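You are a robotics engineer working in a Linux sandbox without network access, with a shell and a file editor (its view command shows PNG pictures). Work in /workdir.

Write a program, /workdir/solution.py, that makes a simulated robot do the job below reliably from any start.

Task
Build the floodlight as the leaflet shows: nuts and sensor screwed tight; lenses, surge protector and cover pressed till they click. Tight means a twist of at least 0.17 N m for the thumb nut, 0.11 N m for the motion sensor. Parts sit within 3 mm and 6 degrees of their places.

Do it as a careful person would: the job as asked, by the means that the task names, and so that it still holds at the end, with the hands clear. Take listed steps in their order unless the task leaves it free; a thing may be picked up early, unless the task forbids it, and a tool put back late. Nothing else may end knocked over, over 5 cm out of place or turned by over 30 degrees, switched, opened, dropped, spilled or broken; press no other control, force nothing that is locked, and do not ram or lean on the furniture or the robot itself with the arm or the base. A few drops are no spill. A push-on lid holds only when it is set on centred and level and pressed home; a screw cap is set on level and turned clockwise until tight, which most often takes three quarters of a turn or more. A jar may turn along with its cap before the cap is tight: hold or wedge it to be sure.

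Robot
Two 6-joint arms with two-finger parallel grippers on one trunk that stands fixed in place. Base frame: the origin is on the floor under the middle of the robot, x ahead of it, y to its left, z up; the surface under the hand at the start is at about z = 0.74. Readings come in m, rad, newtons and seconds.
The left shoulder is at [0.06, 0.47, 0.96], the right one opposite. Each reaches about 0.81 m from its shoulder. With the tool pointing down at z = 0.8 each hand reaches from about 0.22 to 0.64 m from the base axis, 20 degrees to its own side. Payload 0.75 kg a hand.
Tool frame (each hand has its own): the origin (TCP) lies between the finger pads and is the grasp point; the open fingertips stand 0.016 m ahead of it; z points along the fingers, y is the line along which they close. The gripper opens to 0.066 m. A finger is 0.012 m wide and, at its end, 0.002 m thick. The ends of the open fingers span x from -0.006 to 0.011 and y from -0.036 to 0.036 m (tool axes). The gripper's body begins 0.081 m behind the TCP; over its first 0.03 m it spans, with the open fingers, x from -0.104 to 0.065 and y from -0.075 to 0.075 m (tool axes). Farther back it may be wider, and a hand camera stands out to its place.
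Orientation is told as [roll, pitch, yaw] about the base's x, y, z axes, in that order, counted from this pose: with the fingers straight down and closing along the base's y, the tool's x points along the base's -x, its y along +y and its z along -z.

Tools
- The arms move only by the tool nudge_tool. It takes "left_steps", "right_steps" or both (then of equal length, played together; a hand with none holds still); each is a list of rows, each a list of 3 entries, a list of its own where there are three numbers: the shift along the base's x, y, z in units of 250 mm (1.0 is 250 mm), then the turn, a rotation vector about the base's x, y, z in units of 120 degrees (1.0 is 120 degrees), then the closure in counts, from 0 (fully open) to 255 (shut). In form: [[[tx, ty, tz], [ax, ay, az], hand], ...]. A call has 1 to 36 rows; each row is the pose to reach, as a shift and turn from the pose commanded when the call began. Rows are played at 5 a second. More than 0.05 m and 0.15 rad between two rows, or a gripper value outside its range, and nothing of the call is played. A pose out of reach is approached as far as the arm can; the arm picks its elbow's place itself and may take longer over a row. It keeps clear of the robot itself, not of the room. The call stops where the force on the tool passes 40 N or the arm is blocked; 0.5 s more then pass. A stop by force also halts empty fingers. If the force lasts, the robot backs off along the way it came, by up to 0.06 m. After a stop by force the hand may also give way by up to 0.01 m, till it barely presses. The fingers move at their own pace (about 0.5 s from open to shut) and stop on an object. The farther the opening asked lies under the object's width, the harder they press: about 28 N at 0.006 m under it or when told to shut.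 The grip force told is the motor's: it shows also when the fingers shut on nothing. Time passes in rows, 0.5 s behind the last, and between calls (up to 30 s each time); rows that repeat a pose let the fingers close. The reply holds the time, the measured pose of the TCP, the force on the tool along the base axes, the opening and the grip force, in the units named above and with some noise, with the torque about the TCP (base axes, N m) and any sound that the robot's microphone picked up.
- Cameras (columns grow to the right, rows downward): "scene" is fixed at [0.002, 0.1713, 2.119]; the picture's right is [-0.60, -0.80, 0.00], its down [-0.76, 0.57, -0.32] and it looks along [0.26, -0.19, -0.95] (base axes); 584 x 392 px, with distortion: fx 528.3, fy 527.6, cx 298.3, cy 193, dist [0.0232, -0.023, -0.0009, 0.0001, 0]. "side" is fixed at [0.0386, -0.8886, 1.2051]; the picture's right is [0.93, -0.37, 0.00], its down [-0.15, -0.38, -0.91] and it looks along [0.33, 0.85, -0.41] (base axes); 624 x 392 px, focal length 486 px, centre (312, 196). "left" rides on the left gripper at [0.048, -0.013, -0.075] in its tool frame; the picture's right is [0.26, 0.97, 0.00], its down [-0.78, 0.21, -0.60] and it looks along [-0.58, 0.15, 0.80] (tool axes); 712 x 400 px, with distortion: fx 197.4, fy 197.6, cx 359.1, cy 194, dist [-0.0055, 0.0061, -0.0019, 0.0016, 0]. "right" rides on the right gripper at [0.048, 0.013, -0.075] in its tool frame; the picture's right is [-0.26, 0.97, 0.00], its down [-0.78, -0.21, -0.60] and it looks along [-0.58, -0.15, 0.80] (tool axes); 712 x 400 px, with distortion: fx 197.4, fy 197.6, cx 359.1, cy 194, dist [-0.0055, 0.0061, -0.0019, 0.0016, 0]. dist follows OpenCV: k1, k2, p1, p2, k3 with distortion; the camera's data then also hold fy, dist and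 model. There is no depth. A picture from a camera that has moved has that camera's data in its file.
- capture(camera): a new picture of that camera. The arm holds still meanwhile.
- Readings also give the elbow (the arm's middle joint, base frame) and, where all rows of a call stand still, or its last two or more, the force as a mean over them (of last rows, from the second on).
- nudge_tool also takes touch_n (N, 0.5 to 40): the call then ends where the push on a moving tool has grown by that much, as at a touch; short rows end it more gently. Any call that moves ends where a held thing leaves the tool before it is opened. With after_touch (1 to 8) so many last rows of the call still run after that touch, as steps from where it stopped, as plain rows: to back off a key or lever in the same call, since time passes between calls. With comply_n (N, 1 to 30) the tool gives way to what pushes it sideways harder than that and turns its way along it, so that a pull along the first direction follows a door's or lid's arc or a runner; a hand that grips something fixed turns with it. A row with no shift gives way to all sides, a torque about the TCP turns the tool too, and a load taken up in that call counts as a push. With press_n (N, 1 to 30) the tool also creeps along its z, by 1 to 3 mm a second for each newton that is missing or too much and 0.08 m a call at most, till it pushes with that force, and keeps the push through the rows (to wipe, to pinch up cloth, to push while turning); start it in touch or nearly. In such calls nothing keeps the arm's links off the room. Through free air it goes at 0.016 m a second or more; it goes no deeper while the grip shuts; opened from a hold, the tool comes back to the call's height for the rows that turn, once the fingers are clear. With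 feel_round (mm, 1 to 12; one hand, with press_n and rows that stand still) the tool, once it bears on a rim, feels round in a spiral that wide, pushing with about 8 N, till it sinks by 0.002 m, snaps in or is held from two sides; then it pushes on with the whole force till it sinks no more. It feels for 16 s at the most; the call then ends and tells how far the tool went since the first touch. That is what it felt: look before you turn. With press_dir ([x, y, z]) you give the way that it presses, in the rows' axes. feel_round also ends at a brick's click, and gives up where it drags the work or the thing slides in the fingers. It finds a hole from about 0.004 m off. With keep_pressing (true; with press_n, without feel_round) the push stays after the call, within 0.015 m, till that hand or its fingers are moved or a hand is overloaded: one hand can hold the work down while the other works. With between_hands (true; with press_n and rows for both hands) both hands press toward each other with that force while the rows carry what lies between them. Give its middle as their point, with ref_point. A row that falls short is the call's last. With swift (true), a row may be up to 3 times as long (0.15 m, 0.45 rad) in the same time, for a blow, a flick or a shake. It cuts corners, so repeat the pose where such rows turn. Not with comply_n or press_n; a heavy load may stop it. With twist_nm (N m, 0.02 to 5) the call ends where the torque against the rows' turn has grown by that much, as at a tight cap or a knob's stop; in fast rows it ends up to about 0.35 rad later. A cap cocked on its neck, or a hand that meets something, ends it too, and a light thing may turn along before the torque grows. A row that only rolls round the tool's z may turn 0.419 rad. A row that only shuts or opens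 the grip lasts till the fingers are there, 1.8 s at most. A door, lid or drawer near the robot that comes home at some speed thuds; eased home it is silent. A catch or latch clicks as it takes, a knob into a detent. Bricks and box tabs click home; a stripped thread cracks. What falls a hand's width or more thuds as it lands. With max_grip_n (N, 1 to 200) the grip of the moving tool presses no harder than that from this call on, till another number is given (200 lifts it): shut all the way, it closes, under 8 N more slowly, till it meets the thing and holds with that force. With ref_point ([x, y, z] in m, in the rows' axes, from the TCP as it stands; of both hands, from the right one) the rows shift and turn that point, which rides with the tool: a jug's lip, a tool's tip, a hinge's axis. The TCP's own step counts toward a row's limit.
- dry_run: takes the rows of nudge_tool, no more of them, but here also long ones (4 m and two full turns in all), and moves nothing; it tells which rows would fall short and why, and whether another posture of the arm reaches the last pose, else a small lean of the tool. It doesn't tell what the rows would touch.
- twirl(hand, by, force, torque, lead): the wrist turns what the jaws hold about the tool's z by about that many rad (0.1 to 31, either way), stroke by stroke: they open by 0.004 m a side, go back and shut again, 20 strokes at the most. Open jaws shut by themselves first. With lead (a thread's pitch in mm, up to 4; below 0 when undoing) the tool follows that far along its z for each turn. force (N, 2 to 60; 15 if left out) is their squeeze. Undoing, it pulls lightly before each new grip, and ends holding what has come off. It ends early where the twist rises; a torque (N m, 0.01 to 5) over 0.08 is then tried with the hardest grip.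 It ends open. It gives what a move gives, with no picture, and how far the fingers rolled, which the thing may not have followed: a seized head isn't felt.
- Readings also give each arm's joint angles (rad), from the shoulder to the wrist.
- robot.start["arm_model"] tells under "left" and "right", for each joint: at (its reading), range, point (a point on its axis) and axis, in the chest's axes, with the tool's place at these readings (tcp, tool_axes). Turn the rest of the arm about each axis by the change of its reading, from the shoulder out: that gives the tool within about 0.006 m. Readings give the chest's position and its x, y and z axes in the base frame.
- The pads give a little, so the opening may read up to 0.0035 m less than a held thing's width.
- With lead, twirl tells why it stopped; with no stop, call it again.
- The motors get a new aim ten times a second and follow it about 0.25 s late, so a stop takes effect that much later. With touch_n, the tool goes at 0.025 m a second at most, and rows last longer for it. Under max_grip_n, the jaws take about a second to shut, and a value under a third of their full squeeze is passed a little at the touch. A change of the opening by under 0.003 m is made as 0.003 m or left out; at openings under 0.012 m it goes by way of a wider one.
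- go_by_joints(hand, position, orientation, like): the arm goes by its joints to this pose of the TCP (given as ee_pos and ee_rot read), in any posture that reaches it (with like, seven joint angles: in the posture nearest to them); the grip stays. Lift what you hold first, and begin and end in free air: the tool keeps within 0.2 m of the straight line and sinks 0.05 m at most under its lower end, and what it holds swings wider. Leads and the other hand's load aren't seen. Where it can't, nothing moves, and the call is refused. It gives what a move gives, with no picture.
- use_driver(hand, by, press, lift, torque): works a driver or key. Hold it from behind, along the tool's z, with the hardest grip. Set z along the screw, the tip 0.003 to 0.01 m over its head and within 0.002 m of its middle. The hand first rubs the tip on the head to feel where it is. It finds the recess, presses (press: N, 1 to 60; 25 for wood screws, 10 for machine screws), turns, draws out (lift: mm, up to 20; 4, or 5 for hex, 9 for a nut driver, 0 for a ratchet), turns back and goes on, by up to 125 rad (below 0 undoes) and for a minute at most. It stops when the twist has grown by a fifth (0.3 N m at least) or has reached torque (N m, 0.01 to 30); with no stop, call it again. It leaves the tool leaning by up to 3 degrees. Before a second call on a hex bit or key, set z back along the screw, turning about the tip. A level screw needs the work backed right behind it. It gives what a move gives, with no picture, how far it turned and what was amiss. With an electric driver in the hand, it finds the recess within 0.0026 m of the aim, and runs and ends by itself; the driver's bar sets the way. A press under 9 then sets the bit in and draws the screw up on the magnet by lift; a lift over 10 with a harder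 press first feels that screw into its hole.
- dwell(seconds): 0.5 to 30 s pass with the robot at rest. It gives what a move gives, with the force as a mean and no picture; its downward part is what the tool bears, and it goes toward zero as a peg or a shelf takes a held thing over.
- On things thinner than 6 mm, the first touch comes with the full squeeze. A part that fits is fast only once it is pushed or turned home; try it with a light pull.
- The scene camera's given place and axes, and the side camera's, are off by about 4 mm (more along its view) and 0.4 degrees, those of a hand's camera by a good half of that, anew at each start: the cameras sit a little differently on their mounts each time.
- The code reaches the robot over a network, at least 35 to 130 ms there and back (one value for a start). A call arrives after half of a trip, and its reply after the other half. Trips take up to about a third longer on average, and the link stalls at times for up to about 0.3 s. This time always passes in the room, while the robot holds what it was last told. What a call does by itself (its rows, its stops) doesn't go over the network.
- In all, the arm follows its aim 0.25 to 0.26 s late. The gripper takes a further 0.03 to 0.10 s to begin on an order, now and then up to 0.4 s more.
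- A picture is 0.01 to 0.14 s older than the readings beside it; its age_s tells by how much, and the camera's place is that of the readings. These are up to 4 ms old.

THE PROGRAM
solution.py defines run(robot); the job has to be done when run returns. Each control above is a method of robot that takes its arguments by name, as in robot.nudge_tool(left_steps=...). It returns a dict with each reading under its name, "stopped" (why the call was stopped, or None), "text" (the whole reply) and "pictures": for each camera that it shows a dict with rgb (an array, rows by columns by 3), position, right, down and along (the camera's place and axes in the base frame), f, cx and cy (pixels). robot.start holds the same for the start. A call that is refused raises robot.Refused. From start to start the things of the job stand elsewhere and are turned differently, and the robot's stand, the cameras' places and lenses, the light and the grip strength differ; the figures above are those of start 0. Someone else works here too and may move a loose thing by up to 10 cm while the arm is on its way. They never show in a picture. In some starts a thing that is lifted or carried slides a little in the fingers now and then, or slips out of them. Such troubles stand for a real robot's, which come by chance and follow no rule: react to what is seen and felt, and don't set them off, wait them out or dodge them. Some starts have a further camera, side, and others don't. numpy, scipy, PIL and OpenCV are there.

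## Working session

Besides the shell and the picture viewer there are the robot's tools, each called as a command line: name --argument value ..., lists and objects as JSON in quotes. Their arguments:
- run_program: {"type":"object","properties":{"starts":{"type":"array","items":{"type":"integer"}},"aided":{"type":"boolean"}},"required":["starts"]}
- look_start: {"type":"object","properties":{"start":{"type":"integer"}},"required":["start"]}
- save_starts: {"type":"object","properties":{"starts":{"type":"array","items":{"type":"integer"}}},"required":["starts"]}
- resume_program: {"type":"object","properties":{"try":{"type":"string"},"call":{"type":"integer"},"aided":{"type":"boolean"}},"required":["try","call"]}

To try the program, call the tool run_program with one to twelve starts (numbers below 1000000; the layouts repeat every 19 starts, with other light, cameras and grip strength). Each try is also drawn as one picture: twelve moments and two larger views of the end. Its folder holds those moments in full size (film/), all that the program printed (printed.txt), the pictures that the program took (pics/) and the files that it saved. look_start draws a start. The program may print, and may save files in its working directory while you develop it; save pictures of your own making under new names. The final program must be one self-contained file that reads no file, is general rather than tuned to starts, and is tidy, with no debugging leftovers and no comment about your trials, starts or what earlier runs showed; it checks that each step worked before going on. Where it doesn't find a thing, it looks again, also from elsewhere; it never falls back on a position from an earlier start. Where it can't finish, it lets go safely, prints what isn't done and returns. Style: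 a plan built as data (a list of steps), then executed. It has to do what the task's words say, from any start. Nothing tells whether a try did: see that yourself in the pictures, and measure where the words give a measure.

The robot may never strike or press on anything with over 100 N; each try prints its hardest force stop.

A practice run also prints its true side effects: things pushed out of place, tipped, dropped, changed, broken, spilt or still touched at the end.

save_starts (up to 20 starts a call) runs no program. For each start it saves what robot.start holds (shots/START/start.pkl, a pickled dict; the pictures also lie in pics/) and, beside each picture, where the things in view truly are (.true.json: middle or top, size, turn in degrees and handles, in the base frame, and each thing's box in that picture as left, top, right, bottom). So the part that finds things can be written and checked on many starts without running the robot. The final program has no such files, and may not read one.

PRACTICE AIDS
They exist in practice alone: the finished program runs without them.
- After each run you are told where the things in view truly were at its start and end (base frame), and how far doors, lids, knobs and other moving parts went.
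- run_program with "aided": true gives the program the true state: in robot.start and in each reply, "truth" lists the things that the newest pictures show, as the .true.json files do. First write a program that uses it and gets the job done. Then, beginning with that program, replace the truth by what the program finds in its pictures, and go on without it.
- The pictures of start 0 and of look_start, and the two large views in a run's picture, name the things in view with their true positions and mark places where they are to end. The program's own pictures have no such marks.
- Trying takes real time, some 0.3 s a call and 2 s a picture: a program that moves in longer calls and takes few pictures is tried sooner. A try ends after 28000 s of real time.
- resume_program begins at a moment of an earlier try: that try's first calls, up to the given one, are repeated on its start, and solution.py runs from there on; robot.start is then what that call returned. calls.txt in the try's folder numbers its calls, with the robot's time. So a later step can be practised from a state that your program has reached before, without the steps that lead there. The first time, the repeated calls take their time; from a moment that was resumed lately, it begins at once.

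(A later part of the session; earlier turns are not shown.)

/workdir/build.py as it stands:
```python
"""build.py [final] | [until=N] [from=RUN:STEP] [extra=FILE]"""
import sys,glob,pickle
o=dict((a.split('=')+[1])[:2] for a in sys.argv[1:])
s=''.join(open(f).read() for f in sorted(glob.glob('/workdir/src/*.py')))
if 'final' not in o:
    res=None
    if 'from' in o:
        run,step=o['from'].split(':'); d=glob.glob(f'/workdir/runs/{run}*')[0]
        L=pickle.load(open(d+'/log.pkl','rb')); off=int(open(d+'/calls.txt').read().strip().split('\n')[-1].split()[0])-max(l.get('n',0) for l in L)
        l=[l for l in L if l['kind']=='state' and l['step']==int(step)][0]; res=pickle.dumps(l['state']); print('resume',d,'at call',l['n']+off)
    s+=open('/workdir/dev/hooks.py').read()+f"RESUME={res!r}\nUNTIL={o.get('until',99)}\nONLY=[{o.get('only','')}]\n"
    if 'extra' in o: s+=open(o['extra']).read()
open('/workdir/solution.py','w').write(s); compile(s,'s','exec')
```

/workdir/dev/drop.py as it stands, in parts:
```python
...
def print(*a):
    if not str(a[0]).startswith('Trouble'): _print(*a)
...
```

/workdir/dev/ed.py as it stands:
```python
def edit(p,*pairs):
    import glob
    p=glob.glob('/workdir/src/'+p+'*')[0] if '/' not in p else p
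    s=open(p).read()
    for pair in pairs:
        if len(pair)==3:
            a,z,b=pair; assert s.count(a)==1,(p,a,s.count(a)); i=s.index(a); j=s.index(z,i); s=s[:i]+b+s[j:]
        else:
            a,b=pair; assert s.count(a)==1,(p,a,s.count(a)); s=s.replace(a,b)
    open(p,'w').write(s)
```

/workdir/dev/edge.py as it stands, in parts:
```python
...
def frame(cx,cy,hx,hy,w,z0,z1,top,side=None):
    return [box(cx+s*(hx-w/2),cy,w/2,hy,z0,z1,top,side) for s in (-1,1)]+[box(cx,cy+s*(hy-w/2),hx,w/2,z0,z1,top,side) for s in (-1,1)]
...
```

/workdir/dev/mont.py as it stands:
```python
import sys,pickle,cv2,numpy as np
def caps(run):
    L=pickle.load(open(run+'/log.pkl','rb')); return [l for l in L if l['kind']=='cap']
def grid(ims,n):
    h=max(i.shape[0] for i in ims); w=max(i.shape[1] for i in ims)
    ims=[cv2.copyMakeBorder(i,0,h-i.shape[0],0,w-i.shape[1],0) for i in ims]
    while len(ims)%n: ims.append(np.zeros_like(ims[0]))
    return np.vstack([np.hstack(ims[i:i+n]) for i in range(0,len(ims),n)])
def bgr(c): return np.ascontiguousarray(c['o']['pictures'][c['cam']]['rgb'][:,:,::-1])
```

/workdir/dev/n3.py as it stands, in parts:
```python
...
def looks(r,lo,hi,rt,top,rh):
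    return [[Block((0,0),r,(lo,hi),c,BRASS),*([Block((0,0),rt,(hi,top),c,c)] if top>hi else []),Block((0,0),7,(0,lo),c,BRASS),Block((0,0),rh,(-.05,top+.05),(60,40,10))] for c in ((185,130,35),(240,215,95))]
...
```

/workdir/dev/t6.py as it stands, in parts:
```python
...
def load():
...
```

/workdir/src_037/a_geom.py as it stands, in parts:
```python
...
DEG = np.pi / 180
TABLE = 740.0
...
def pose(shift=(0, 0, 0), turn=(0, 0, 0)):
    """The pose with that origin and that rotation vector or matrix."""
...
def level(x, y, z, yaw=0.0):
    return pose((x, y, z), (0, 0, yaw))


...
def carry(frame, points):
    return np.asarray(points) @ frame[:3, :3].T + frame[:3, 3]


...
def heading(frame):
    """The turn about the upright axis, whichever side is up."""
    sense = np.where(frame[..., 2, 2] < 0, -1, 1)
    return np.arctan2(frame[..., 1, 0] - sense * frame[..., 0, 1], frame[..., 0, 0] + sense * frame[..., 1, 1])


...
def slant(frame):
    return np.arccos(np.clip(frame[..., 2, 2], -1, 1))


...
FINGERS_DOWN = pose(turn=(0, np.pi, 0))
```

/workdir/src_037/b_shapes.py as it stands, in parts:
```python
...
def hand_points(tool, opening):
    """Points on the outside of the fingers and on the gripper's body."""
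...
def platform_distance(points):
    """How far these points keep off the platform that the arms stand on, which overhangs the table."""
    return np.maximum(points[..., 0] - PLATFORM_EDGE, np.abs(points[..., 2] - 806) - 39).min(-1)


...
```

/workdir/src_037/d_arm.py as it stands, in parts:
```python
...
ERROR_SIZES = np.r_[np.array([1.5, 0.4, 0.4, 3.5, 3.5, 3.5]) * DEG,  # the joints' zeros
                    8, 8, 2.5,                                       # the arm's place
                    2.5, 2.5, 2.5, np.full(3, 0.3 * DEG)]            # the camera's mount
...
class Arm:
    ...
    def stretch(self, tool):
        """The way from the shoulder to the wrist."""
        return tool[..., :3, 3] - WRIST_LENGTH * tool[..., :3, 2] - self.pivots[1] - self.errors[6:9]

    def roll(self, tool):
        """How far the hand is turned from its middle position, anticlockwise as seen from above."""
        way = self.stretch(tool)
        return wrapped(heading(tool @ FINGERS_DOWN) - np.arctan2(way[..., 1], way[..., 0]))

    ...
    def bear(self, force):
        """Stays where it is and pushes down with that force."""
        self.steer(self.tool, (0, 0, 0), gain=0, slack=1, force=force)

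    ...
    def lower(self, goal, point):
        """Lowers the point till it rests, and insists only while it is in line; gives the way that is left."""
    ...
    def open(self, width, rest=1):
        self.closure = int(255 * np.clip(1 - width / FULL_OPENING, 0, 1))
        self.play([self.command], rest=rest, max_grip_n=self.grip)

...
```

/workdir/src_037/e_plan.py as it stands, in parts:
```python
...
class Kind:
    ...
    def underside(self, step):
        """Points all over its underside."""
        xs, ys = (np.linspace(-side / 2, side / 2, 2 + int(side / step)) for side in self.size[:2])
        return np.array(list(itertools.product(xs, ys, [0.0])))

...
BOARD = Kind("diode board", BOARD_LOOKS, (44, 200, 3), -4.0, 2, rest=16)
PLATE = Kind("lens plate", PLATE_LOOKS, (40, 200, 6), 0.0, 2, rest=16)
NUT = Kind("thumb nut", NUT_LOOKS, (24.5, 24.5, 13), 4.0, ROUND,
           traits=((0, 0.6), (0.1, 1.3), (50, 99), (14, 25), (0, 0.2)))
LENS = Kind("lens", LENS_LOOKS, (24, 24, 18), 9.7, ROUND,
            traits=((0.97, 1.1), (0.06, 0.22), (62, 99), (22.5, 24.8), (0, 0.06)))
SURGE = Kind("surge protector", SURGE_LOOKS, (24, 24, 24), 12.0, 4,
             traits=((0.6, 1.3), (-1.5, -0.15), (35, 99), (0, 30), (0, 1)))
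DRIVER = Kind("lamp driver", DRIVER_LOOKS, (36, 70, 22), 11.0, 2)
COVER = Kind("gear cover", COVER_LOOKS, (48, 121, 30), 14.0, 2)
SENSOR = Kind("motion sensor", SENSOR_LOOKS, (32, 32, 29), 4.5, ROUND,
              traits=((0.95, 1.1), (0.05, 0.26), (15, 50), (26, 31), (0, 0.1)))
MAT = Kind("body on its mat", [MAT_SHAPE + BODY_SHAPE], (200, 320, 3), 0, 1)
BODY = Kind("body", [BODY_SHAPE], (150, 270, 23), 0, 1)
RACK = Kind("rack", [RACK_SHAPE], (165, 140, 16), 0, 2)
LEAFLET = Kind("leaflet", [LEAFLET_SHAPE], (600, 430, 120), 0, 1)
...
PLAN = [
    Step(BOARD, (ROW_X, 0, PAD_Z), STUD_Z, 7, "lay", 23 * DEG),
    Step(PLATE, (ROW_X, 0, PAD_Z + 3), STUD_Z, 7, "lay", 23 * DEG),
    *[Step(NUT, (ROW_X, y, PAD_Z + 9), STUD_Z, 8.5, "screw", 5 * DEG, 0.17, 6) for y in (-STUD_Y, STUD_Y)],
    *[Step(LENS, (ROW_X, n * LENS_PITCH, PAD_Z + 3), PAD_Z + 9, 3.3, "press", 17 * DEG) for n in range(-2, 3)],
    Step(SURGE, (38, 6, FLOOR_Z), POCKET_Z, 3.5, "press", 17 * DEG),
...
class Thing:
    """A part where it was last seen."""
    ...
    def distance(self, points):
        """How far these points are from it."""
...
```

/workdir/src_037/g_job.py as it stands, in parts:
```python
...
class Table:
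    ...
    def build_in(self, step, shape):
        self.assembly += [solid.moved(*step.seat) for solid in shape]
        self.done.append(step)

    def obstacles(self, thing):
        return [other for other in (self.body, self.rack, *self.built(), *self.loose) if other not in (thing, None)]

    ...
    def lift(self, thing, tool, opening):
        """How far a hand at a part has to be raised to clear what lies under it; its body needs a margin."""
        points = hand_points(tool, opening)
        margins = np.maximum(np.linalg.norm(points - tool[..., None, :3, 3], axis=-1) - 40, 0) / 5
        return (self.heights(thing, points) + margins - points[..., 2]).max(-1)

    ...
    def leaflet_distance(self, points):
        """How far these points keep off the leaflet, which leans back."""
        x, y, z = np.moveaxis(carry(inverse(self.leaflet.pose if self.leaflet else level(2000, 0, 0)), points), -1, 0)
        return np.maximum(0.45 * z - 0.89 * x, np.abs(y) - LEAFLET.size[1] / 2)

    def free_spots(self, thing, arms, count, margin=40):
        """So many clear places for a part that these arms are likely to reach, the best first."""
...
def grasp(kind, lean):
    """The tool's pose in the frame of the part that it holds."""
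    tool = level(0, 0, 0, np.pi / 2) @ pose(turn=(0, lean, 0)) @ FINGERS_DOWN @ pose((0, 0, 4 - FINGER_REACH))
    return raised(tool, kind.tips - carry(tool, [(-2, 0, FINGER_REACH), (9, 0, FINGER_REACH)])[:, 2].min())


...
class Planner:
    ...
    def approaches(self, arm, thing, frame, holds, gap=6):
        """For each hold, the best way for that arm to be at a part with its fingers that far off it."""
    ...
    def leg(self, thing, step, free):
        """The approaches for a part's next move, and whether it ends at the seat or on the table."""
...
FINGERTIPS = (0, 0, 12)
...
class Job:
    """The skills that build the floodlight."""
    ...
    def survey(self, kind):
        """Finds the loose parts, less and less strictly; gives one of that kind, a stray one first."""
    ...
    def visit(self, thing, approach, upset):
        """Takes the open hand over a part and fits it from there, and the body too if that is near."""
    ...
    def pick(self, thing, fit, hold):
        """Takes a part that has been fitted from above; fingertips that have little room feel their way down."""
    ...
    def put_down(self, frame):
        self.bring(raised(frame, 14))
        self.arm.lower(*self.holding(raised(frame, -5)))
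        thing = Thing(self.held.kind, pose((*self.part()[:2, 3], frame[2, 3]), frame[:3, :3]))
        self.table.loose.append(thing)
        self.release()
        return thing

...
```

```bash
cd /workdir/dev && python3 - <<'E'
from ed import edit
edit('e',('FLOOR_Z + 24, 8.5, "press"','FLOOR_Z + 24, 5.5, "press"'))
edit('g',
("""        blind = (tools @ arm.mount)""","""        shallow = lift > thing.kind.size[2] - thing.kind.tips - 1.5
        blind = (tools @ arm.mount)"""),
("arm.roll(tools) ** 2 + 30 * blind\n","arm.roll(tools) ** 2 + 70 * shallow + 30 * blind\n"),
("""        if lift > -2:
            arm.lower(frame @ hold, FINGERTIPS)
            arm.bear(0)
""","""        if lift > -2:
            arm.lower(frame @ hold, FINGERTIPS)
            arm.bear(0)
        if lift > -2 and kind.rest:
            arm.open(kind.size[0] + 4)
            arm.lower(frame @ hold, FINGERTIPS)
            arm.bear(0)
"""))
E
cd .. && cat > dev/p2.py <<'E'
"""plans on synthetic layouts: body on the known grid, loose parts at random"""
from lib import *
import time
class R: pass
L=pickle.load(open('/workdir/runs/039_start124/log.pkl','rb')); r=R(); r.start=L[0]['o']
BOX={NUT:((209,-260),(571,331)),LENS:((205,-485),(614,250)),SURGE:((228,-491),(591,-29)),DRIVER:((261,-447),(562,-97)),COVER:((300,-485),(608,-155)),SENSOR:((231,-430),(638,-80))}
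for seed in range(int(sys.argv[1]),int(sys.argv[2])):
    g=np.random.default_rng(seed); j=Job(r); t=j.table
    for a in j.arms: a.errors=g.normal(size=15)*ERROR_SIZES*.7
    x,y=(372,422)[seed%2],(-110,-60,-10,40,90)[seed//2%5]
    t.body=Thing(BODY,level(x,y,TABLE)); t.mat=Thing(MAT,t.body.pose); t.rack=Thing(RACK,level(x-30,y+300,TABLE,np.pi/2)); t.leaflet=Thing(LEAFLET,level(x+235,y,TABLE))
    t.loose=[Thing(BOARD,level(x-30,y+262,TABLE+16,np.pi/2)),Thing(PLATE,level(x-30,y+338,TABLE+16,np.pi/2))]
    for s in PLAN[:1:-1]:
        while 1:
            th=Thing(s.kind,level(*g.uniform(*BOX[s.kind]),TABLE,g.uniform(-3.14,3.14))); P=carry(th.pose,s.kind.underside(10))
            if min(o.distance(P).min() for o in t.obstacles(None))>24 and t.mat.distance(P).min()>0 and t.leaflet_distance(P).min()>35 and min(np.linalg.norm(th.pose[:2,3]-a.pivots[1,:2]) for a in j.arms)<690: break
        t.loose.append(th)
    out=[seed,x,y]
    for s in PLAN:
        th=min((x for x in t.loose if x.kind is s.kind),key=lambda x:x.pose[1,3]); w=s.kind.name.split()[-1][:3]+':'; worst=0
        for _ in range(4):
            try: a,b,last=j.planner.leg(th,s,True)
            except Trouble: w+='NONE'; worst=999; break
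            t.loose=[x for x in t.loose if x is not th]; w+='%s%d(%d,%d)'%(a.arm.name[0],round(slant(a.frame@a.hold@FINGERS_DOWN)/DEG),a.cost,b.cost); worst=max(worst,a.cost,b.cost)
            if last: break
            th=Thing(s.kind,b.frame)
        if worst>22 or s.kind.rest: out.append(w)
        t.build_in(s,s.kind.looks[0])
    print(*out,flush=True)
E
cd dev; (timeout 560 python3 p2.py 0 30 > ../v/t0.txt 2>&1 &) ; timeout 560 python3 p2.py 30 60 > ../v/t1.txt 2>&1; sleep 5; cat ../v/t0.txt ../v/t1.txt
```

```text
0 372 -110 boa:l22(5,10) pla:l22(5,7)
1 422 -110 boa:l8(2,11)r0(8,4) pla:l8(2,3)r0(0,1)
2 372 -60 boa:l12(3,7) pla:l12(2,4)
3 422 -60 boa:l22(5,10) pla:l16(3,8)
4 372 -10 boa:l0(0,4) pla:l0(0,1)
5 422 -10 boa:l4(1,6) pla:l4(1,2)
6 372 40 boa:l0(0,4) pla:l0(0,1)
7 422 40 boa:l0(0,4) pla:l0(0,1)
8 372 90 boa:l0(0,4) pla:l0(0,0) dri:r0(0,0)l22(82,5)
9 422 90 boa:l0(0,4) pla:l0(0,1)
10 372 -110 boa:l22(5,11) pla:l22(5,7)
11 422 -110 boa:l22(5,18) pla:l8(2,4)l30(8,8)
12 372 -60 boa:l8(2,6) pla:l8(2,3)
13 422 -60 boa:l16(3,8) pla:l16(3,5)
14 372 -10 boa:l0(0,4) pla:l0(0,1)
15 422 -10 boa:l8(2,6) pla:l8(1,3)
16 372 40 boa:l0(0,4) pla:l0(0,1)
17 422 40 boa:l0(0,4) pla:l0(0,1)
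18 372 90 boa:l0(0,4) pla:l0(0,0)
19 422 90 boa:l0(0,4) pla:l0(0,1)
20 372 -110 boa:l22(5,10) pla:l22(5,6)
21 422 -110 boa:l22(5,18) pla:l0(0,0)r0(1,1)
22 372 -60 boa:l12(3,7) pla:l12(2,4)
23 422 -60 boa:l16(3,9) pla:l16(3,6)
24 372 -10 boa:l0(0,4) pla:l0(0,1)
25 422 -10 boa:l0(0,6) pla:l4(1,2)
26 372 40 boa:l0(0,4) pla:l0(0,1)
27 422 40 boa:l0(0,4) pla:l0(0,1)
30 372 -110 boa:l22(5,13) pla:l22(5,10)
31 422 -110 boa:l0(1,10)r0(9,4) pla:l0(0,1)r0(0,1)
32 372 -60 boa:l8(2,6) pla:l8(2,3)
33 422 -60 boa:l16(3,10) pla:l16(3,7)
34 372 -10 boa:l0(0,4) pla:l0(0,1)
35 422 -10 boa:l4(1,6) pla:l4(1,3)
36 372 40 boa:l0(0,4) pla:l0(0,1)
37 422 40 boa:l0(0,4) pla:l0(0,1)
38 372 90 boa:l0(0,4) pla:l0(0,0)
39 422 90 boa:l0(0,4) pla:l0(0,1)
40 372 -110 boa:l22(5,13) pla:l22(5,9)
41 422 -110 boa:l22(5,17) pla:l22(5,13)
42 372 -60 boa:l8(2,6) pla:l8(2,3)
43 422 -60 boa:l16(3,10) pla:l16(3,6)
44 372 -10 boa:l0(0,4) pla:l0(0,1)
45 422 -10 boa:l4(1,6) pla:l4(1,2)
46 372 40 boa:l0(0,4) pla:l0(0,1)
47 422 40 boa:l0(0,4) pla:l0(0,1)
48 372 90 boa:l0(0,4) pla:l0(0,0)
49 422 90 boa:l0(0,4) pla:l0(0,1)
50 372 -110 boa:l22(5,11) pla:l22(5,7)
51 422 -110 boa:l0(1,9)r0(9,4) pla:l0(0,1)r0(1,1)
52 372 -60 boa:l8(2,7) pla:l8(2,4)
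53 422 -60 boa:l16(3,10) pla:l16(3,6)
54 372 -10 boa:l0(0,4) pla:l0(0,1)
55 422 -10 boa:l0(0,5) pla:l0(0,2)
56 372 40 boa:l0(0,4) pla:l0(0,1)
57 422 40 boa:l0(0,4) pla:l0(0,1)
58 372 90 boa:l0(0,4) pla:l0(0,0) cov:r0(0,2)l16(78,4)
59 422 90 boa:l0(0,4) pla:l0(0,1)
```

```bash
cd /workdir/dev && python3 - <<'E'
from ed import edit
edit('/workdir/dev/p2.py',("""            if last: break
""","""            for ap in (a,b):
                if ap.cost>30:
                    tool=ap.frame@ap.hold; P=hand_points(tool,s.kind.size[0]+12)
                    w+='\\n   [%s at %s yaw %.0f stretch %.0f leaflet %.0f platform %.0f room %.0f lift %.0f roll %.0f; spots %s]'%(ap.arm.name,ap.frame[:2,3].round(),heading(ap.frame)/DEG,np.linalg.norm(ap.arm.stretch(tool)),t.leaflet_distance(P).min(),platform_distance(P),min(o.distance(P).min() for o in t.obstacles(None)),t.lift(th,tool,s.kind.size[0]+12),ap.arm.roll(tool)/DEG,[(int(f[0,3]),int(f[1,3]),int(heading(f)/DEG)) for f in t.free_spots(th,j.arms,10)])
            if last: break
"""))
E
(python3 p2.py 8 9 &) ; python3 p2.py 58 59; sleep 8
```

```text
58 372 90 boa:l0(0,4) pla:l0(0,0) cov:r0(0,2)l16(78,4)
   [left at [ 288. -132.] yaw -135 stretch 590 leaflet 268 platform 23 room 35 lift -14 roll 27; spots [(300, -108, 90), (240, 0, 0), (240, 36, 0), (240, -36, 0), (336, -108, 90), (288, -132, 45), (240, -72, 0), (240, 72, 0), (516, 0, 0), (276, -144, 0)]]
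8 372 90 boa:l0(0,4) pla:l0(0,0) dri:r0(0,0)l22(82,5)
   [left at [ 276. -120.] yaw 180 stretch 561 leaflet 271 platform 23 room 36 lift -11 roll -23; spots [(240, 0, 0), (276, -108, 90), (240, 36, 0), (240, -36, 0), (276, -120, 45), (276, -120, 0), (312, -108, 90), (240, 72, 0), (240, -72, 0), (276, -120, 135)]]
```

```bash
cd /workdir && cat > dev/matgap.py <<'E'

# ---- test: the board is first put down close beside the mat
ATTEMPTS=5
_fetch=Job.fetch
def _forced(j,step):
    if 'forced' not in CUR:
        CUR['forced']=1; g=3+6*np.random.default_rng(int(abs(j.arms[0].zero[0]+j.arms[0].errors[0])*1e6)).random()
        thing=j.survey(step.kind); arm=j.arms[0]; hold=grasp(step.kind,0)
        a=j.planner.approaches(arm,thing,thing.pose,[hold])[0]
        b=j.planner.approaches(arm,thing,j.table.mat.pose@level(-122-g,95,0),[hold])[0]
        fit=j.visit(thing,a,False); thing.pose=fit.pose; j.origin=a; j.pick(thing,fit,hold); j.put_down(b.frame); print('gap %.1f'%g)
    return _fetch(j,step)
Job.fetch=_forced
E
python3 build.py until=2 extra=dev/matgap.py
```

```text
(no output)
```

run_program --starts '[10,29,48,67,124,143,162,200]' --aided true

```text
start 10: the program ran to its end; ended at 290 s after 195 calls; force stops 0; side effects: none; picture: runs/040_start10/film.png
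truly, at the start (base frame, m): diode board middle [0.392, 0.152, 0.757], turned 0.0 degrees; lens plate middle [0.392, 0.228, 0.759], turned 0.0 degrees; lamp driver middle [0.387, -0.337, 0.751], turned -96.0 degrees; thumb nut middle [0.49, 0.095, 0.746], turned 151.0 degrees; thumb nut middle [0.244, 0.033, 0.746], turned -37.0 degrees; frosted lens middle [0.542, -0.094, 0.749], turned -22.0 degrees; frosted lens middle [0.233, -0.07, 0.749], turned 133.0 degrees; frosted lens middle [0.257, -0.145, 0.749], turned -25.0 degrees; frosted lens middle [0.504, -0.294, 0.749], turned 20.0 degrees; frosted lens middle [0.229, -0.211, 0.749], turned -152.0 degrees; surge protector middle [0.261, -0.491, 0.752], turned 148.0 degrees; gear cover middle [0.475, -0.485, 0.755], turned 111.0 degrees; motion sensor middle [0.511, -0.37, 0.755], turned -165.0 degrees; floodlight body middle [0.422, -0.101, 0.766], turned -90.0 degrees; leaflet middle [0.703, -0.132, 0.873], turned -98.0 degrees
truly, at the end (base frame, m): diode board middle [0.386, -0.109, 0.774], turned -90.0 degrees; lens plate middle [0.385, -0.11, 0.779], turned -90.0 degrees; lamp driver middle [0.387, -0.337, 0.751], turned -96.0 degrees; thumb nut middle [0.49, 0.095, 0.746], turned 151.0 degrees; thumb nut middle [0.23, 0.035, 0.746], turned -31.0 degrees; frosted lens middle [0.542, -0.094, 0.749], turned -22.0 degrees; frosted lens middle [0.233, -0.07, 0.749], turned 133.0 degrees; frosted lens middle [0.257, -0.145, 0.749], turned -25.0 degrees; frosted lens middle [0.504, -0.294, 0.749], turned 20.0 degrees; frosted lens middle [0.229, -0.211, 0.749], turned -152.0 degrees; surge protector middle [0.261, -0.491, 0.752], turned 148.0 degrees; gear cover middle [0.475, -0.485, 0.755], turned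 111.0 degrees; motion sensor middle [0.511, -0.37, 0.755], turned -165.0 degrees; open polybag middle [0.413, 0.86, 0.779]
Trouble: the left arm has stopped in row 5 (left hand): the held thing left the tool; the commanded pose is now the measured one
Trouble: the right arm has stopped in row 7 (right hand): the held thing left the tool; the commanded pose is now the measured one
The floodlight is built.
calls 195 clock 289.5

start 29: the program ran to its end; ended at 257 s after 169 calls; force stops 0; side effects: none; picture: runs/040_start29/film.png
truly, at the start (base frame, m): diode board middle [0.392, 0.152, 0.757], turned 0.0 degrees; lens plate middle [0.392, 0.228, 0.759], turned 0.0 degrees; lamp driver middle [0.387, -0.337, 0.751], turned -96.0 degrees; thumb nut middle [0.49, 0.095, 0.746], turned 151.0 degrees; thumb nut middle [0.244, 0.033, 0.746], turned -37.0 degrees; frosted lens middle [0.542, -0.094, 0.749], turned -22.0 degrees; frosted lens middle [0.233, -0.07, 0.749], turned 133.0 degrees; frosted lens middle [0.257, -0.145, 0.749], turned -25.0 degrees; frosted lens middle [0.504, -0.294, 0.749], turned 20.0 degrees; frosted lens middle [0.229, -0.211, 0.749], turned -152.0 degrees; surge protector middle [0.261, -0.491, 0.752], turned 148.0 degrees; gear cover middle [0.475, -0.485, 0.755], turned 111.0 degrees; motion sensor middle [0.511, -0.37, 0.755], turned -165.0 degrees; floodlight body middle [0.422, -0.101, 0.766], turned -90.0 degrees; leaflet middle [0.703, -0.132, 0.873], turned -98.0 degrees
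truly, at the end (base frame, m): diode board middle [0.384, -0.111, 0.774], turned -90.0 degrees; lens plate middle [0.386, -0.11, 0.779], turned -90.0 degrees; lamp driver middle [0.387, -0.337, 0.751], turned -96.0 degrees; thumb nut middle [0.49, 0.095, 0.746], turned 151.0 degrees; thumb nut middle [0.239, 0.032, 0.746], turned -34.0 degrees; frosted lens middle [0.542, -0.094, 0.749], turned -22.0 degrees; frosted lens middle [0.233, -0.07, 0.749], turned 133.0 degrees; frosted lens middle [0.26, -0.148, 0.749], turned -25.0 degrees; frosted lens middle [0.504, -0.294, 0.749], turned 20.0 degrees; frosted lens middle [0.229, -0.211, 0.749], turned -152.0 degrees; surge protector middle [0.261, -0.491, 0.752], turned 148.0 degrees; gear cover middle [0.475, -0.485, 0.755], turned 111.0 degrees; motion sensor middle [0.511, -0.37, 0.755], turned -165.0 degrees; open polybag middle [0.413, 0.86, 0.779]
gap 3.5
The floodlight is built.
calls 169 clock 257.0

start 48: the program ran to its end; ended at 253 s after 172 calls; force stops 0; side effects: none; picture: runs/040_start48/film.png
truly, at the start (base frame, m): diode board middle [0.392, 0.152, 0.757], turned 0.0 degrees; lens plate middle [0.392, 0.228, 0.759], turned 0.0 degrees; lamp driver middle [0.387, -0.337, 0.751], turned -96.0 degrees; thumb nut middle [0.49, 0.095, 0.746], turned 151.0 degrees; thumb nut middle [0.244, 0.033, 0.746], turned -37.0 degrees; frosted lens middle [0.542, -0.094, 0.749], turned -22.0 degrees; frosted lens middle [0.233, -0.07, 0.749], turned 133.0 degrees; frosted lens middle [0.257, -0.145, 0.749], turned -25.0 degrees; frosted lens middle [0.504, -0.294, 0.749], turned 20.0 degrees; frosted lens middle [0.229, -0.211, 0.749], turned -152.0 degrees; surge protector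 middle [0.261, -0.491, 0.752], turned 148.0 degrees; gear cover middle [0.475, -0.485, 0.755], turned 111.0 degrees; motion sensor middle [0.511, -0.37, 0.755], turned -165.0 degrees; floodlight body middle [0.422, -0.101, 0.766], turned -90.0 degrees; leaflet middle [0.703, -0.132, 0.873], turned -98.0 degrees
truly, at the end (base frame, m): diode board middle [0.385, -0.11, 0.774], turned -90.0 degrees; lens plate middle [0.384, -0.111, 0.779], turned -90.0 degrees; lamp driver middle [0.387, -0.337, 0.751], turned -96.0 degrees; thumb nut middle [0.49, 0.095, 0.746], turned 151.0 degrees; thumb nut middle [0.244, 0.033, 0.746], turned -37.0 degrees; frosted lens middle [0.542, -0.094, 0.749], turned -22.0 degrees; frosted lens middle [0.233, -0.07, 0.749], turned 133.0 degrees; frosted lens middle [0.254, -0.148, 0.749], turned -28.0 degrees; frosted lens middle [0.504, -0.294, 0.749], turned 20.0 degrees; frosted lens middle [0.229, -0.211, 0.749], turned -152.0 degrees; surge protector middle [0.261, -0.491, 0.752], turned 148.0 degrees; gear cover middle [0.475, -0.485, 0.755], turned 111.0 degrees; motion sensor middle [0.511, -0.37, 0.755], turned -165.0 degrees; open polybag middle [0.413, 0.86, 0.779]
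gap 6.9
The floodlight is built.
calls 172 clock 253.0

start 67: the program ran to its end; ended at 291 s after 187 calls; force stops 0; side effects: none; picture: runs/040_start67/film.png
truly, at the start (base frame, m): diode board middle [0.392, 0.152, 0.757], turned 0.0 degrees; lens plate middle [0.392, 0.228, 0.759], turned 0.0 degrees; lamp driver middle [0.387, -0.337, 0.751], turned -96.0 degrees; thumb nut middle [0.49, 0.095, 0.746], turned 151.0 degrees; thumb nut middle [0.244, 0.033, 0.746], turned -37.0 degrees; frosted lens middle [0.542, -0.094, 0.749], turned -22.0 degrees; frosted lens middle [0.233, -0.07, 0.749], turned 133.0 degrees; frosted lens middle [0.257, -0.145, 0.749], turned -25.0 degrees; frosted lens middle [0.504, -0.294, 0.749], turned 20.0 degrees; frosted lens middle [0.229, -0.211, 0.749], turned -152.0 degrees; surge protector middle [0.261, -0.491, 0.752], turned 148.0 degrees; gear cover middle [0.475, -0.485, 0.755], turned 111.0 degrees; motion sensor middle [0.511, -0.37, 0.755], turned -165.0 degrees; floodlight body middle [0.422, -0.101, 0.766], turned -90.0 degrees; leaflet middle [0.703, -0.132, 0.873], turned -98.0 degrees
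truly, at the end (base frame, m): diode board middle [0.386, -0.109, 0.774], turned -90.0 degrees; lens plate middle [0.386, -0.11, 0.779], turned -90.0 degrees; lamp driver middle [0.387, -0.337, 0.751], turned -96.0 degrees; thumb nut middle [0.49, 0.095, 0.746], turned 151.0 degrees; thumb nut middle [0.235, 0.032, 0.746], turned -37.0 degrees; frosted lens middle [0.542, -0.094, 0.749], turned -22.0 degrees; frosted lens middle [0.227, -0.07, 0.749], turned 133.0 degrees; frosted lens middle [0.261, -0.149, 0.749], turned -27.0 degrees; frosted lens middle [0.504, -0.294, 0.749], turned 20.0 degrees; frosted lens middle [0.229, -0.211, 0.749], turned -152.0 degrees; surge protector middle [0.261, -0.491, 0.752], turned 148.0 degrees; gear cover middle [0.475, -0.485, 0.755], turned 111.0 degrees; motion sensor middle [0.511, -0.37, 0.755], turned -165.0 degrees; open polybag middle [0.412, 0.86, 0.779]
gap 6.4
Trouble: the left arm has stopped in row 6 (left hand): the held thing left the tool; the commanded pose is now the measured one
The floodlight is built.
calls 187 clock 291.1

start 124: the program ran to its end; ended at 249 s after 175 calls; force stops 0; side effects: none; picture: runs/040_start124/film.png
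truly, at the start (base frame, m): diode board middle [0.392, 0.152, 0.757], turned 0.0 degrees; lens plate middle [0.392, 0.228, 0.759], turned 0.0 degrees; lamp driver middle [0.387, -0.337, 0.751], turned -96.0 degrees; thumb nut middle [0.49, 0.095, 0.746], turned 151.0 degrees; thumb nut middle [0.244, 0.033, 0.746], turned -37.0 degrees; frosted lens middle [0.542, -0.094, 0.749], turned -22.0 degrees; frosted lens middle [0.233, -0.07, 0.749], turned 133.0 degrees; frosted lens middle [0.257, -0.145, 0.749], turned -25.0 degrees; frosted lens middle [0.504, -0.294, 0.749], turned 20.0 degrees; frosted lens middle [0.229, -0.211, 0.749], turned -152.0 degrees; surge protector middle [0.261, -0.491, 0.752], turned 148.0 degrees; gear cover middle [0.475, -0.485, 0.755], turned 111.0 degrees; motion sensor middle [0.511, -0.37, 0.755], turned -165.0 degrees; floodlight body middle [0.422, -0.101, 0.766], turned -90.0 degrees; leaflet middle [0.703, -0.132, 0.873], turned -98.0 degrees
truly, at the end (base frame, m): diode board middle [0.385, -0.111, 0.774], turned -91.0 degrees; lens plate middle [0.386, -0.11, 0.779], turned -90.0 degrees; lamp driver middle [0.387, -0.337, 0.751], turned -96.0 degrees; thumb nut middle [0.49, 0.095, 0.746], turned 151.0 degrees; thumb nut middle [0.235, 0.034, 0.746], turned -35.0 degrees; frosted lens middle [0.542, -0.094, 0.749], turned -22.0 degrees; frosted lens middle [0.233, -0.07, 0.749], turned 133.0 degrees; frosted lens middle [0.257, -0.145, 0.749], turned -25.0 degrees; frosted lens middle [0.504, -0.294, 0.749], turned 20.0 degrees; frosted lens middle [0.229, -0.211, 0.749], turned -152.0 degrees; surge protector middle [0.261, -0.491, 0.752], turned 148.0 degrees; gear cover middle [0.475, -0.485, 0.755], turned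 111.0 degrees; motion sensor middle [0.511, -0.37, 0.755], turned -165.0 degrees; open polybag middle [0.412, 0.86, 0.779]
gap 7.1
The floodlight is built.
calls 175 clock 249.3

start 143: the program ran to its end; ended at 254 s after 173 calls; force stops 0; side effects: none; picture: runs/040_start143/film.png
truly, at the start (base frame, m): diode board middle [0.392, 0.152, 0.757], turned 0.0 degrees; lens plate middle [0.392, 0.228, 0.759], turned 0.0 degrees; lamp driver middle [0.387, -0.337, 0.751], turned -96.0 degrees; thumb nut middle [0.49, 0.095, 0.746], turned 151.0 degrees; thumb nut middle [0.244, 0.033, 0.746], turned -37.0 degrees; frosted lens middle [0.542, -0.094, 0.749], turned -22.0 degrees; frosted lens middle [0.233, -0.07, 0.749], turned 133.0 degrees; frosted lens middle [0.257, -0.145, 0.749], turned -25.0 degrees; frosted lens middle [0.504, -0.294, 0.749], turned 20.0 degrees; frosted lens middle [0.229, -0.211, 0.749], turned -152.0 degrees; surge protector middle [0.261, -0.491, 0.752], turned 148.0 degrees; gear cover middle [0.475, -0.485, 0.755], turned 111.0 degrees; motion sensor middle [0.511, -0.37, 0.755], turned -165.0 degrees; floodlight body middle [0.422, -0.101, 0.766], turned -90.0 degrees; leaflet middle [0.703, -0.132, 0.873], turned -98.0 degrees
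truly, at the end (base frame, m): diode board middle [0.386, -0.111, 0.774], turned -90.0 degrees; lens plate middle [0.385, -0.11, 0.779], turned -90.0 degrees; lamp driver middle [0.387, -0.337, 0.751], turned -96.0 degrees; thumb nut middle [0.49, 0.095, 0.746], turned 151.0 degrees; thumb nut middle [0.241, 0.034, 0.746], turned -33.0 degrees; frosted lens middle [0.542, -0.094, 0.749], turned -22.0 degrees; frosted lens middle [0.233, -0.07, 0.749], turned 133.0 degrees; frosted lens middle [0.243, -0.157, 0.749], turned -42.0 degrees; frosted lens middle [0.504, -0.294, 0.749], turned 20.0 degrees; frosted lens middle [0.229, -0.211, 0.749], turned -152.0 degrees; surge protector middle [0.261, -0.491, 0.752], turned 148.0 degrees; gear cover middle [0.475, -0.485, 0.755], turned 111.0 degrees; motion sensor middle [0.511, -0.37, 0.755], turned -165.0 degrees; open polybag middle [0.413, 0.86, 0.779]
gap 3.1
The floodlight is built.
calls 173 clock 253.8

start 162: the program ran to its end; ended at 273 s after 182 calls; force stops 0; side effects: none; picture: runs/040_start162/film.png
truly, at the start (base frame, m): diode board middle [0.392, 0.152, 0.757], turned 0.0 degrees; lens plate middle [0.392, 0.228, 0.759], turned 0.0 degrees; lamp driver middle [0.387, -0.337, 0.751], turned -96.0 degrees; thumb nut middle [0.49, 0.095, 0.746], turned 151.0 degrees; thumb nut middle [0.244, 0.033, 0.746], turned -37.0 degrees; frosted lens middle [0.542, -0.094, 0.749], turned -22.0 degrees; frosted lens middle [0.233, -0.07, 0.749], turned 133.0 degrees; frosted lens middle [0.257, -0.145, 0.749], turned -25.0 degrees; frosted lens middle [0.504, -0.294, 0.749], turned 20.0 degrees; frosted lens middle [0.229, -0.211, 0.749], turned -152.0 degrees; surge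 protector middle [0.261, -0.491, 0.752], turned 148.0 degrees; gear cover middle [0.475, -0.485, 0.755], turned 111.0 degrees; motion sensor middle [0.511, -0.37, 0.755], turned -165.0 degrees; floodlight body middle [0.422, -0.101, 0.766], turned -90.0 degrees; leaflet middle [0.703, -0.132, 0.873], turned -98.0 degrees
truly, at the end (base frame, m): diode board middle [0.385, -0.111, 0.774], turned -90.0 degrees; lens plate middle [0.385, -0.11, 0.779], turned -90.0 degrees; lamp driver middle [0.387, -0.337, 0.751], turned -96.0 degrees; thumb nut middle [0.49, 0.095, 0.746], turned 151.0 degrees; thumb nut middle [0.236, 0.032, 0.746], turned -34.0 degrees; frosted lens middle [0.542, -0.094, 0.749], turned -22.0 degrees; frosted lens middle [0.233, -0.07, 0.749], turned 133.0 degrees; frosted lens middle [0.258, -0.147, 0.749], turned -25.0 degrees; frosted lens middle [0.504, -0.294, 0.749], turned 20.0 degrees; frosted lens middle [0.229, -0.211, 0.749], turned -152.0 degrees; surge protector middle [0.261, -0.491, 0.752], turned 148.0 degrees; gear cover middle [0.475, -0.485, 0.755], turned 111.0 degrees; motion sensor middle [0.511, -0.37, 0.755], turned -165.0 degrees; open polybag middle [0.412, 0.86, 0.779]
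gap 3.8
Trouble: no hand can take the diode board to its seat
The floodlight is built.
calls 182 clock 273.2

start 200: the program ran to its end; ended at 428 s after 232 calls; force stops 0; side effects: none; picture: runs/040_start200/film.png
truly, at the start (base frame, m): diode board middle [0.392, 0.152, 0.757], turned 0.0 degrees; lens plate middle [0.392, 0.228, 0.759], turned 0.0 degrees; lamp driver middle [0.387, -0.337, 0.751], turned -96.0 degrees; thumb nut middle [0.49, 0.095, 0.746], turned 151.0 degrees; thumb nut middle [0.244, 0.033, 0.746], turned -37.0 degrees; frosted lens middle [0.542, -0.094, 0.749], turned -22.0 degrees; frosted lens middle [0.233, -0.07, 0.749], turned 133.0 degrees; frosted lens middle [0.257, -0.145, 0.749], turned -25.0 degrees; frosted lens middle [0.504, -0.294, 0.749], turned 20.0 degrees; frosted lens middle [0.229, -0.211, 0.749], turned -152.0 degrees; surge protector middle [0.261, -0.491, 0.752], turned 148.0 degrees; gear cover middle [0.475, -0.485, 0.755], turned 111.0 degrees; motion sensor middle [0.511, -0.37, 0.755], turned -165.0 degrees; floodlight body middle [0.422, -0.101, 0.766], turned -90.0 degrees; leaflet middle [0.703, -0.132, 0.873], turned -98.0 degrees
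truly, at the end (base frame, m): diode board middle [0.386, -0.109, 0.774], turned -90.0 degrees; lens plate middle [0.271, -0.017, 0.751], turned -88.0 degrees; lamp driver middle [0.387, -0.337, 0.751], turned -96.0 degrees; thumb nut middle [0.49, 0.095, 0.746], turned 151.0 degrees; thumb nut middle [0.243, 0.033, 0.747], turned -37.0 degrees; frosted lens middle [0.542, -0.094, 0.749], turned -22.0 degrees; frosted lens middle [0.233, -0.07, 0.749], turned 133.0 degrees; frosted lens middle [0.257, -0.146, 0.749], turned -25.0 degrees; frosted lens middle [0.504, -0.294, 0.749], turned 20.0 degrees; frosted lens middle [0.229, -0.211, 0.749], turned -152.0 degrees; surge protector middle [0.261, -0.491, 0.752], turned 148.0 degrees; gear cover middle [0.475, -0.485, 0.755], turned 111.0 degrees; motion sensor middle [0.511, -0.37, 0.755], turned -165.0 degrees; open polybag middle [0.412, 0.86, 0.779]
gap 5.1
Trouble: no hand can take the diode board to its seat
Trouble: the lens plate isn't where it was seen
Trouble: the lens plate isn't where it was seen
Trouble: the lens plate isn't where it was seen
Trouble: no lens plate is found
Trouble: no lens plate is found
Not done: lens plate
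calls 232 clock 427.5
```

```bash
cd /workdir; for s in 200 162 124 143 48; do echo == $s; grep -E "PICK|PUT|TROUBLE|SURVEY|STEP|found" runs/040_start$s/log.txt | sed 's/  */ /g' | cut -c1-170 | ( [ $s = 200 ] && cat || grep -v found ); done
```

```text
== 200
 7 8.8 SURVEY 2 of 2 [] body [ 428.3 -105.2 -0.1] []
 29 57.4 STEP 0 diode board
 32 63.3 SURVEY 2 of 2 [] body [ 428.3 -105.2 -0.1] []
 32 63.3 PICK diode board [400. 160. 756.] tilt 0 left lean 0 yaw -0.00 cost 1.06
 34 68.6 found 0.98 [398.6 157.4 755.8] slant 0 true [-0.3 -0.7 0.2 0. 0. ]
 36 70.5 found 0.99 [399.4 157.5 755.3] slant 0 true [-1.1 -0.7 0.7 0. 0. ]
 40 74.7 PUT [301. -10. 740.] tilt 0
 51 93.1 SURVEY 2 of 2 [] body [ 428.3 -105.2 -0.1] []
 51 93.1 PICK diode board [303. -10. 740.] tilt 0 left lean 16 yaw 270.00 cost 18.94
 53 99.9 found 0.92 [300.8 -10.8 739.3] slant 0 true [ 0.5 0.6 0.7 0. -90. ]
 55 101.8 found 0.97 [300.9 -10.9 739.6] slant 0 true [ 0.4 0.7 0.4 0. -90. ]
 67 114.1 PUT [276. -48. 740.] tilt 0
 75 123.9 PICK diode board [277. -49. 740.] tilt 0 right lean 0 yaw 90.00 cost 8.71
 79 133.6 found 0.78 [288.9 -51. 728.2] slant 0 true [ -2.6 1.8 19.3 20. -85. ]
 79 133.6 TROUBLE no hand can take the diode board to its seat
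 82 140.3 SURVEY 2 of 2 [] body [ 428.3 -105.2 -0.1] []
 82 140.3 PICK diode board [287. -50. 740.] tilt 0 right lean 0 yaw 95.62 cost 9.64
 84 147.6 found 0.93 [285.9 -48.8 747.4] slant 19 true [ -0.1 -0.5 0.2 20. -85. ]
 84 147.6 PICK diode board [286. -49. 747.] tilt 19 right lean 19 yaw 95.33 cost 97.15
 86 151.7 found 0.98 [285.7 -49.2 747.4] slant 18 true [ 0.1 -0.1 0.2 20. -85. ]
 88 155.2 found 0.98 [285.9 -49.1 747.3] slant 19 true [ -0.1 -0.2 0.3 20. -85. ]
 118 184.9 STEP 1 lens plate
 121 190.5 SURVEY 1 of 1 [] body [ 428.3 -105.8 -0.1] []
 121 190.5 PICK lens plate [400. 236. 756.] tilt 0 left lean 0 yaw -0.00 cost 0.64
 123 195.8 found 0.87 [398.6 233.6 756.4] slant 0 true [-0.3 -0.9 -0.4 0. 0. ]
 125 198.1 found 0.88 [398.8 233.6 756.2] slant 0 true [-0.5 -0.8 -0.2 0. 0. ]
 129 202.9 PUT [276. -12. 740.] tilt 0
 137 215.4 PICK lens plate [276. -13. 740.] tilt 0 right lean 0 yaw 90.00 cost 0.92
 141 224.9 found 0.81 [276. -11.7 747.1] slant 23 true [ 0.1 -0.5 1.1 23. -88. ]
 141 224.9 PICK lens plate [276. -12. 747.] tilt 23 right lean 23 yaw 92.17 cost 14.85
 143 228.9 found 0.58 [276.2 -11.7 747.5] slant 23 true [ -0.1 -0.6 0.7 23. -88. ]
 145 233.4 TROUBLE the lens plate isn't where it was seen
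 151 243.5 SURVEY 1 of 1 [] body [ 428.3 -105.8 -0.1] []
 151 243.5 PICK lens plate [279. -10. 740.] tilt 0 right lean 0 yaw 90.00 cost 1.91
 153 250.0 found 0.78 [275.9 -11.8 746.8] slant 23 true [ 0.2 -0.5 1.4 23. -88. ]
 153 250.0 PICK lens plate [276. -12. 747.] tilt 23 right lean 23 yaw 92.16 cost 15.46
 155 258.5 found 0.58 [276.2 -11.8 747.7] slant 23 true [ -0. -0.5 0.6 23. -88. ]
 157 265.9 TROUBLE the lens plate isn't where it was seen
 163 275.9 SURVEY 1 of 1 [] body [ 428.3 -105.8 -0.1] []
 163 275.9 PICK lens plate [279. -10. 740.] tilt 0 right lean 0 yaw 90.00 cost 3.23
 165 282.4 found 0.79 [276.1 -11.7 747.1] slant 23 true [ 0. -0.6 1.2 23. -88. ]
 165 282.4 PICK lens plate [276. -12. 747.] tilt 23 right lean 23 yaw 92.15 cost 16.23
 167 289.4 found 0.58 [276.5 -12.1 747.4] slant 23 true [ -0.4 -0.2 0.8 23. -88. ]
 169 296.9 TROUBLE the lens plate isn't where it was seen
 201 358.9 TROUBLE no lens plate is found
 230 419.4 TROUBLE no lens plate is found
== 162
 7 9.3 SURVEY 2 of 2 [] body [ 427.6 -109.3 0.3] []
 29 58.0 STEP 0 diode board
 32 63.8 SURVEY 2 of 2 [] body [ 427.6 -109.3 0.3] []
 32 63.8 PICK diode board [396. 152. 756.] tilt 0 left lean 0 yaw -0.00 cost 1.07
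 42 76.9 PUT [301. -15. 740.] tilt 0
 53 95.5 SURVEY 2 of 2 [] body [ 427.6 -109.3 0.3] []
 53 95.5 PICK diode board [302. -13. 740.] tilt 0 left lean 16 yaw 270.00 cost 18.94
 72 118.7 PUT [276. -60. 740.] tilt 0
 78 127.0 PICK diode board [278. -59. 740.] tilt 0 right lean 0 yaw 90.00 cost 8.68
 82 136.7 TROUBLE no hand can take the diode board to its seat
 85 143.0 SURVEY 2 of 2 [] body [ 427.6 -109.3 0.3] []
 85 143.0 PICK diode board [290. -62. 740.] tilt 0 right lean 0 yaw 95.62 cost 10.54
 87 150.2 PICK diode board [287. -60. 747.] tilt 19 right lean 19 yaw 95.60 cost 100.04
 124 190.5 STEP 1 lens plate
 127 196.1 SURVEY 1 of 1 [] body [ 427.6 -109.5 0.3] []
 127 196.1 PICK lens plate [396. 228. 756.] tilt 0 left lean 0 yaw -0.00 cost 0.65
 135 209.0 PUT [276. -24. 740.] tilt 0
 142 221.1 PICK lens plate [279. -25. 740.] tilt 0 right lean 0 yaw 90.00 cost 0.88
== 124
 7 8.8 SURVEY 2 of 2 [] body [ 428.9 -120. -0.1] []
 29 57.4 STEP 0 diode board
 32 63.2 SURVEY 2 of 2 [] body [ 428.9 -120. -0.1] []
 32 63.2 PICK diode board [400. 144. 756.] tilt 0 left lean 0 yaw -0.00 cost 1.07
 46 79.3 PUT [300. -25. 740.] tilt 0
 56 97.3 SURVEY 2 of 2 [] body [ 428.9 -120. -0.1] []
 56 97.3 PICK diode board [302. -23. 740.] tilt 0 left lean 8 yaw 270.00 cost 16.59
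 77 121.6 PUT [276. -36. 740.] tilt 0
 83 129.8 PICK diode board [278. -37. 740.] tilt 0 right lean 0 yaw 90.00 cost 8.86
 119 170.6 STEP 1 lens plate
 122 176.3 SURVEY 1 of 1 [] body [ 428.7 -120.4 -0. ] []
 122 176.3 PICK lens plate [400. 220. 756.] tilt 0 left lean 0 yaw -0.00 cost 0.64
 130 188.9 PUT [276. -24. 740.] tilt 0
 137 199.9 PICK lens plate [278. -24. 740.] tilt 0 right lean 0 yaw 90.00 cost 0.95
== 143
 7 9.2 SURVEY 2 of 2 [] body [ 421.3 -111.7 -0.5] []
 29 58.8 STEP 0 diode board
 32 64.5 SURVEY 2 of 2 [] body [ 421.3 -111.7 -0.5] []
 32 64.5 PICK diode board [392. 152. 756.] tilt 0 left lean 0 yaw -0.00 cost 1.07
 40 76.3 PUT [297. -16. 740.] tilt 0
 50 94.5 SURVEY 2 of 2 [] body [ 421.3 -111.7 -0.5] []
 50 94.5 PICK diode board [298. -14. 740.] tilt 0 left lean 16 yaw 270.00 cost 18.92
 74 122.2 PUT [276. -60. 740.] tilt 0
 82 132.2 PICK diode board [280. -59. 740.] tilt 0 right lean 0 yaw 90.00 cost 8.73
 117 173.6 STEP 1 lens plate
 120 179.2 SURVEY 1 of 1 [] body [ 421.2 -111.9 -0.5] []
 120 179.2 PICK lens plate [396. 228. 756.] tilt 0 left lean 0 yaw -0.00 cost 0.66
 129 192.6 PUT [276. -24. 740.] tilt 0
 137 205.3 PICK lens plate [275. -23. 740.] tilt 0 right lean 0 yaw 90.00 cost 0.91
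== 48
 7 9.4 SURVEY 2 of 2 [] body [ 413.3 -109.7 0.2] []
 29 58.0 STEP 0 diode board
 32 63.9 SURVEY 2 of 2 [] body [ 413.3 -109.7 0.2] []
 32 63.9 PICK diode board [384. 152. 756.] tilt 0 left lean 0 yaw -0.00 cost 1.08
 44 78.5 PUT [284. -15. 740.] tilt 0
 53 95.9 SURVEY 2 of 2 [] body [ 413.3 -109.7 0.2] []
 53 95.9 PICK diode board [283. -14. 740.] tilt 0 left lean 16 yaw 270.00 cost 18.91
 72 119.3 PUT [276. -72. 740.] tilt 0
 80 129.5 PICK diode board [276. -71. 740.] tilt 0 right lean 0 yaw 90.00 cost 8.69
 115 170.9 STEP 1 lens plate
 118 176.6 SURVEY 1 of 1 [] body [ 412.6 -109.9 0.2] []
 118 176.6 PICK lens plate [384. 228. 756.] tilt 0 left lean 0 yaw -0.00 cost 0.65
 127 190.4 PUT [276. -36. 740.] tilt 0
 135 202.8 PICK lens plate [276. -34. 740.] tilt 0 right lean 0 yaw 90.00 cost 0.88
```

```bash
cd /workdir && grep -E "^ *(141|143|145) " runs/040_start200/log.txt | sed 's/  */ /g' | cut -c1-150; python3 dev/pic.py 040_start200 141 143 145 w=1 s=1.3
```

```text
 141 224.9 fit plate/1 0.81 [-0. 1.1 7.1 -0.3 22.8 2.2]
 141 224.9 found 0.81 [276. -11.7 747.1] slant 23 true [ 0.1 -0.5 1.1 23. -88. ]
 141 224.9 PICK lens plate [276. -12. 747.] tilt 23 right lean 23 yaw 92.17 cost 14.85
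 143 228.9 fit plate/0 0.58 [0. 0.1 0.5 0. 0.6 0.1]
 143 228.9 found 0.58 [276.2 -11.7 747.5] slant 23 true [ -0.1 -0.6 0.7 23. -88. ]
 145 233.4 fit plate/1 0.48 [ 0.4 -0.5 -0. 0.1 -0.6 0.1]
 145 233.4 TROUBLE the lens plate isn't where it was seen
```

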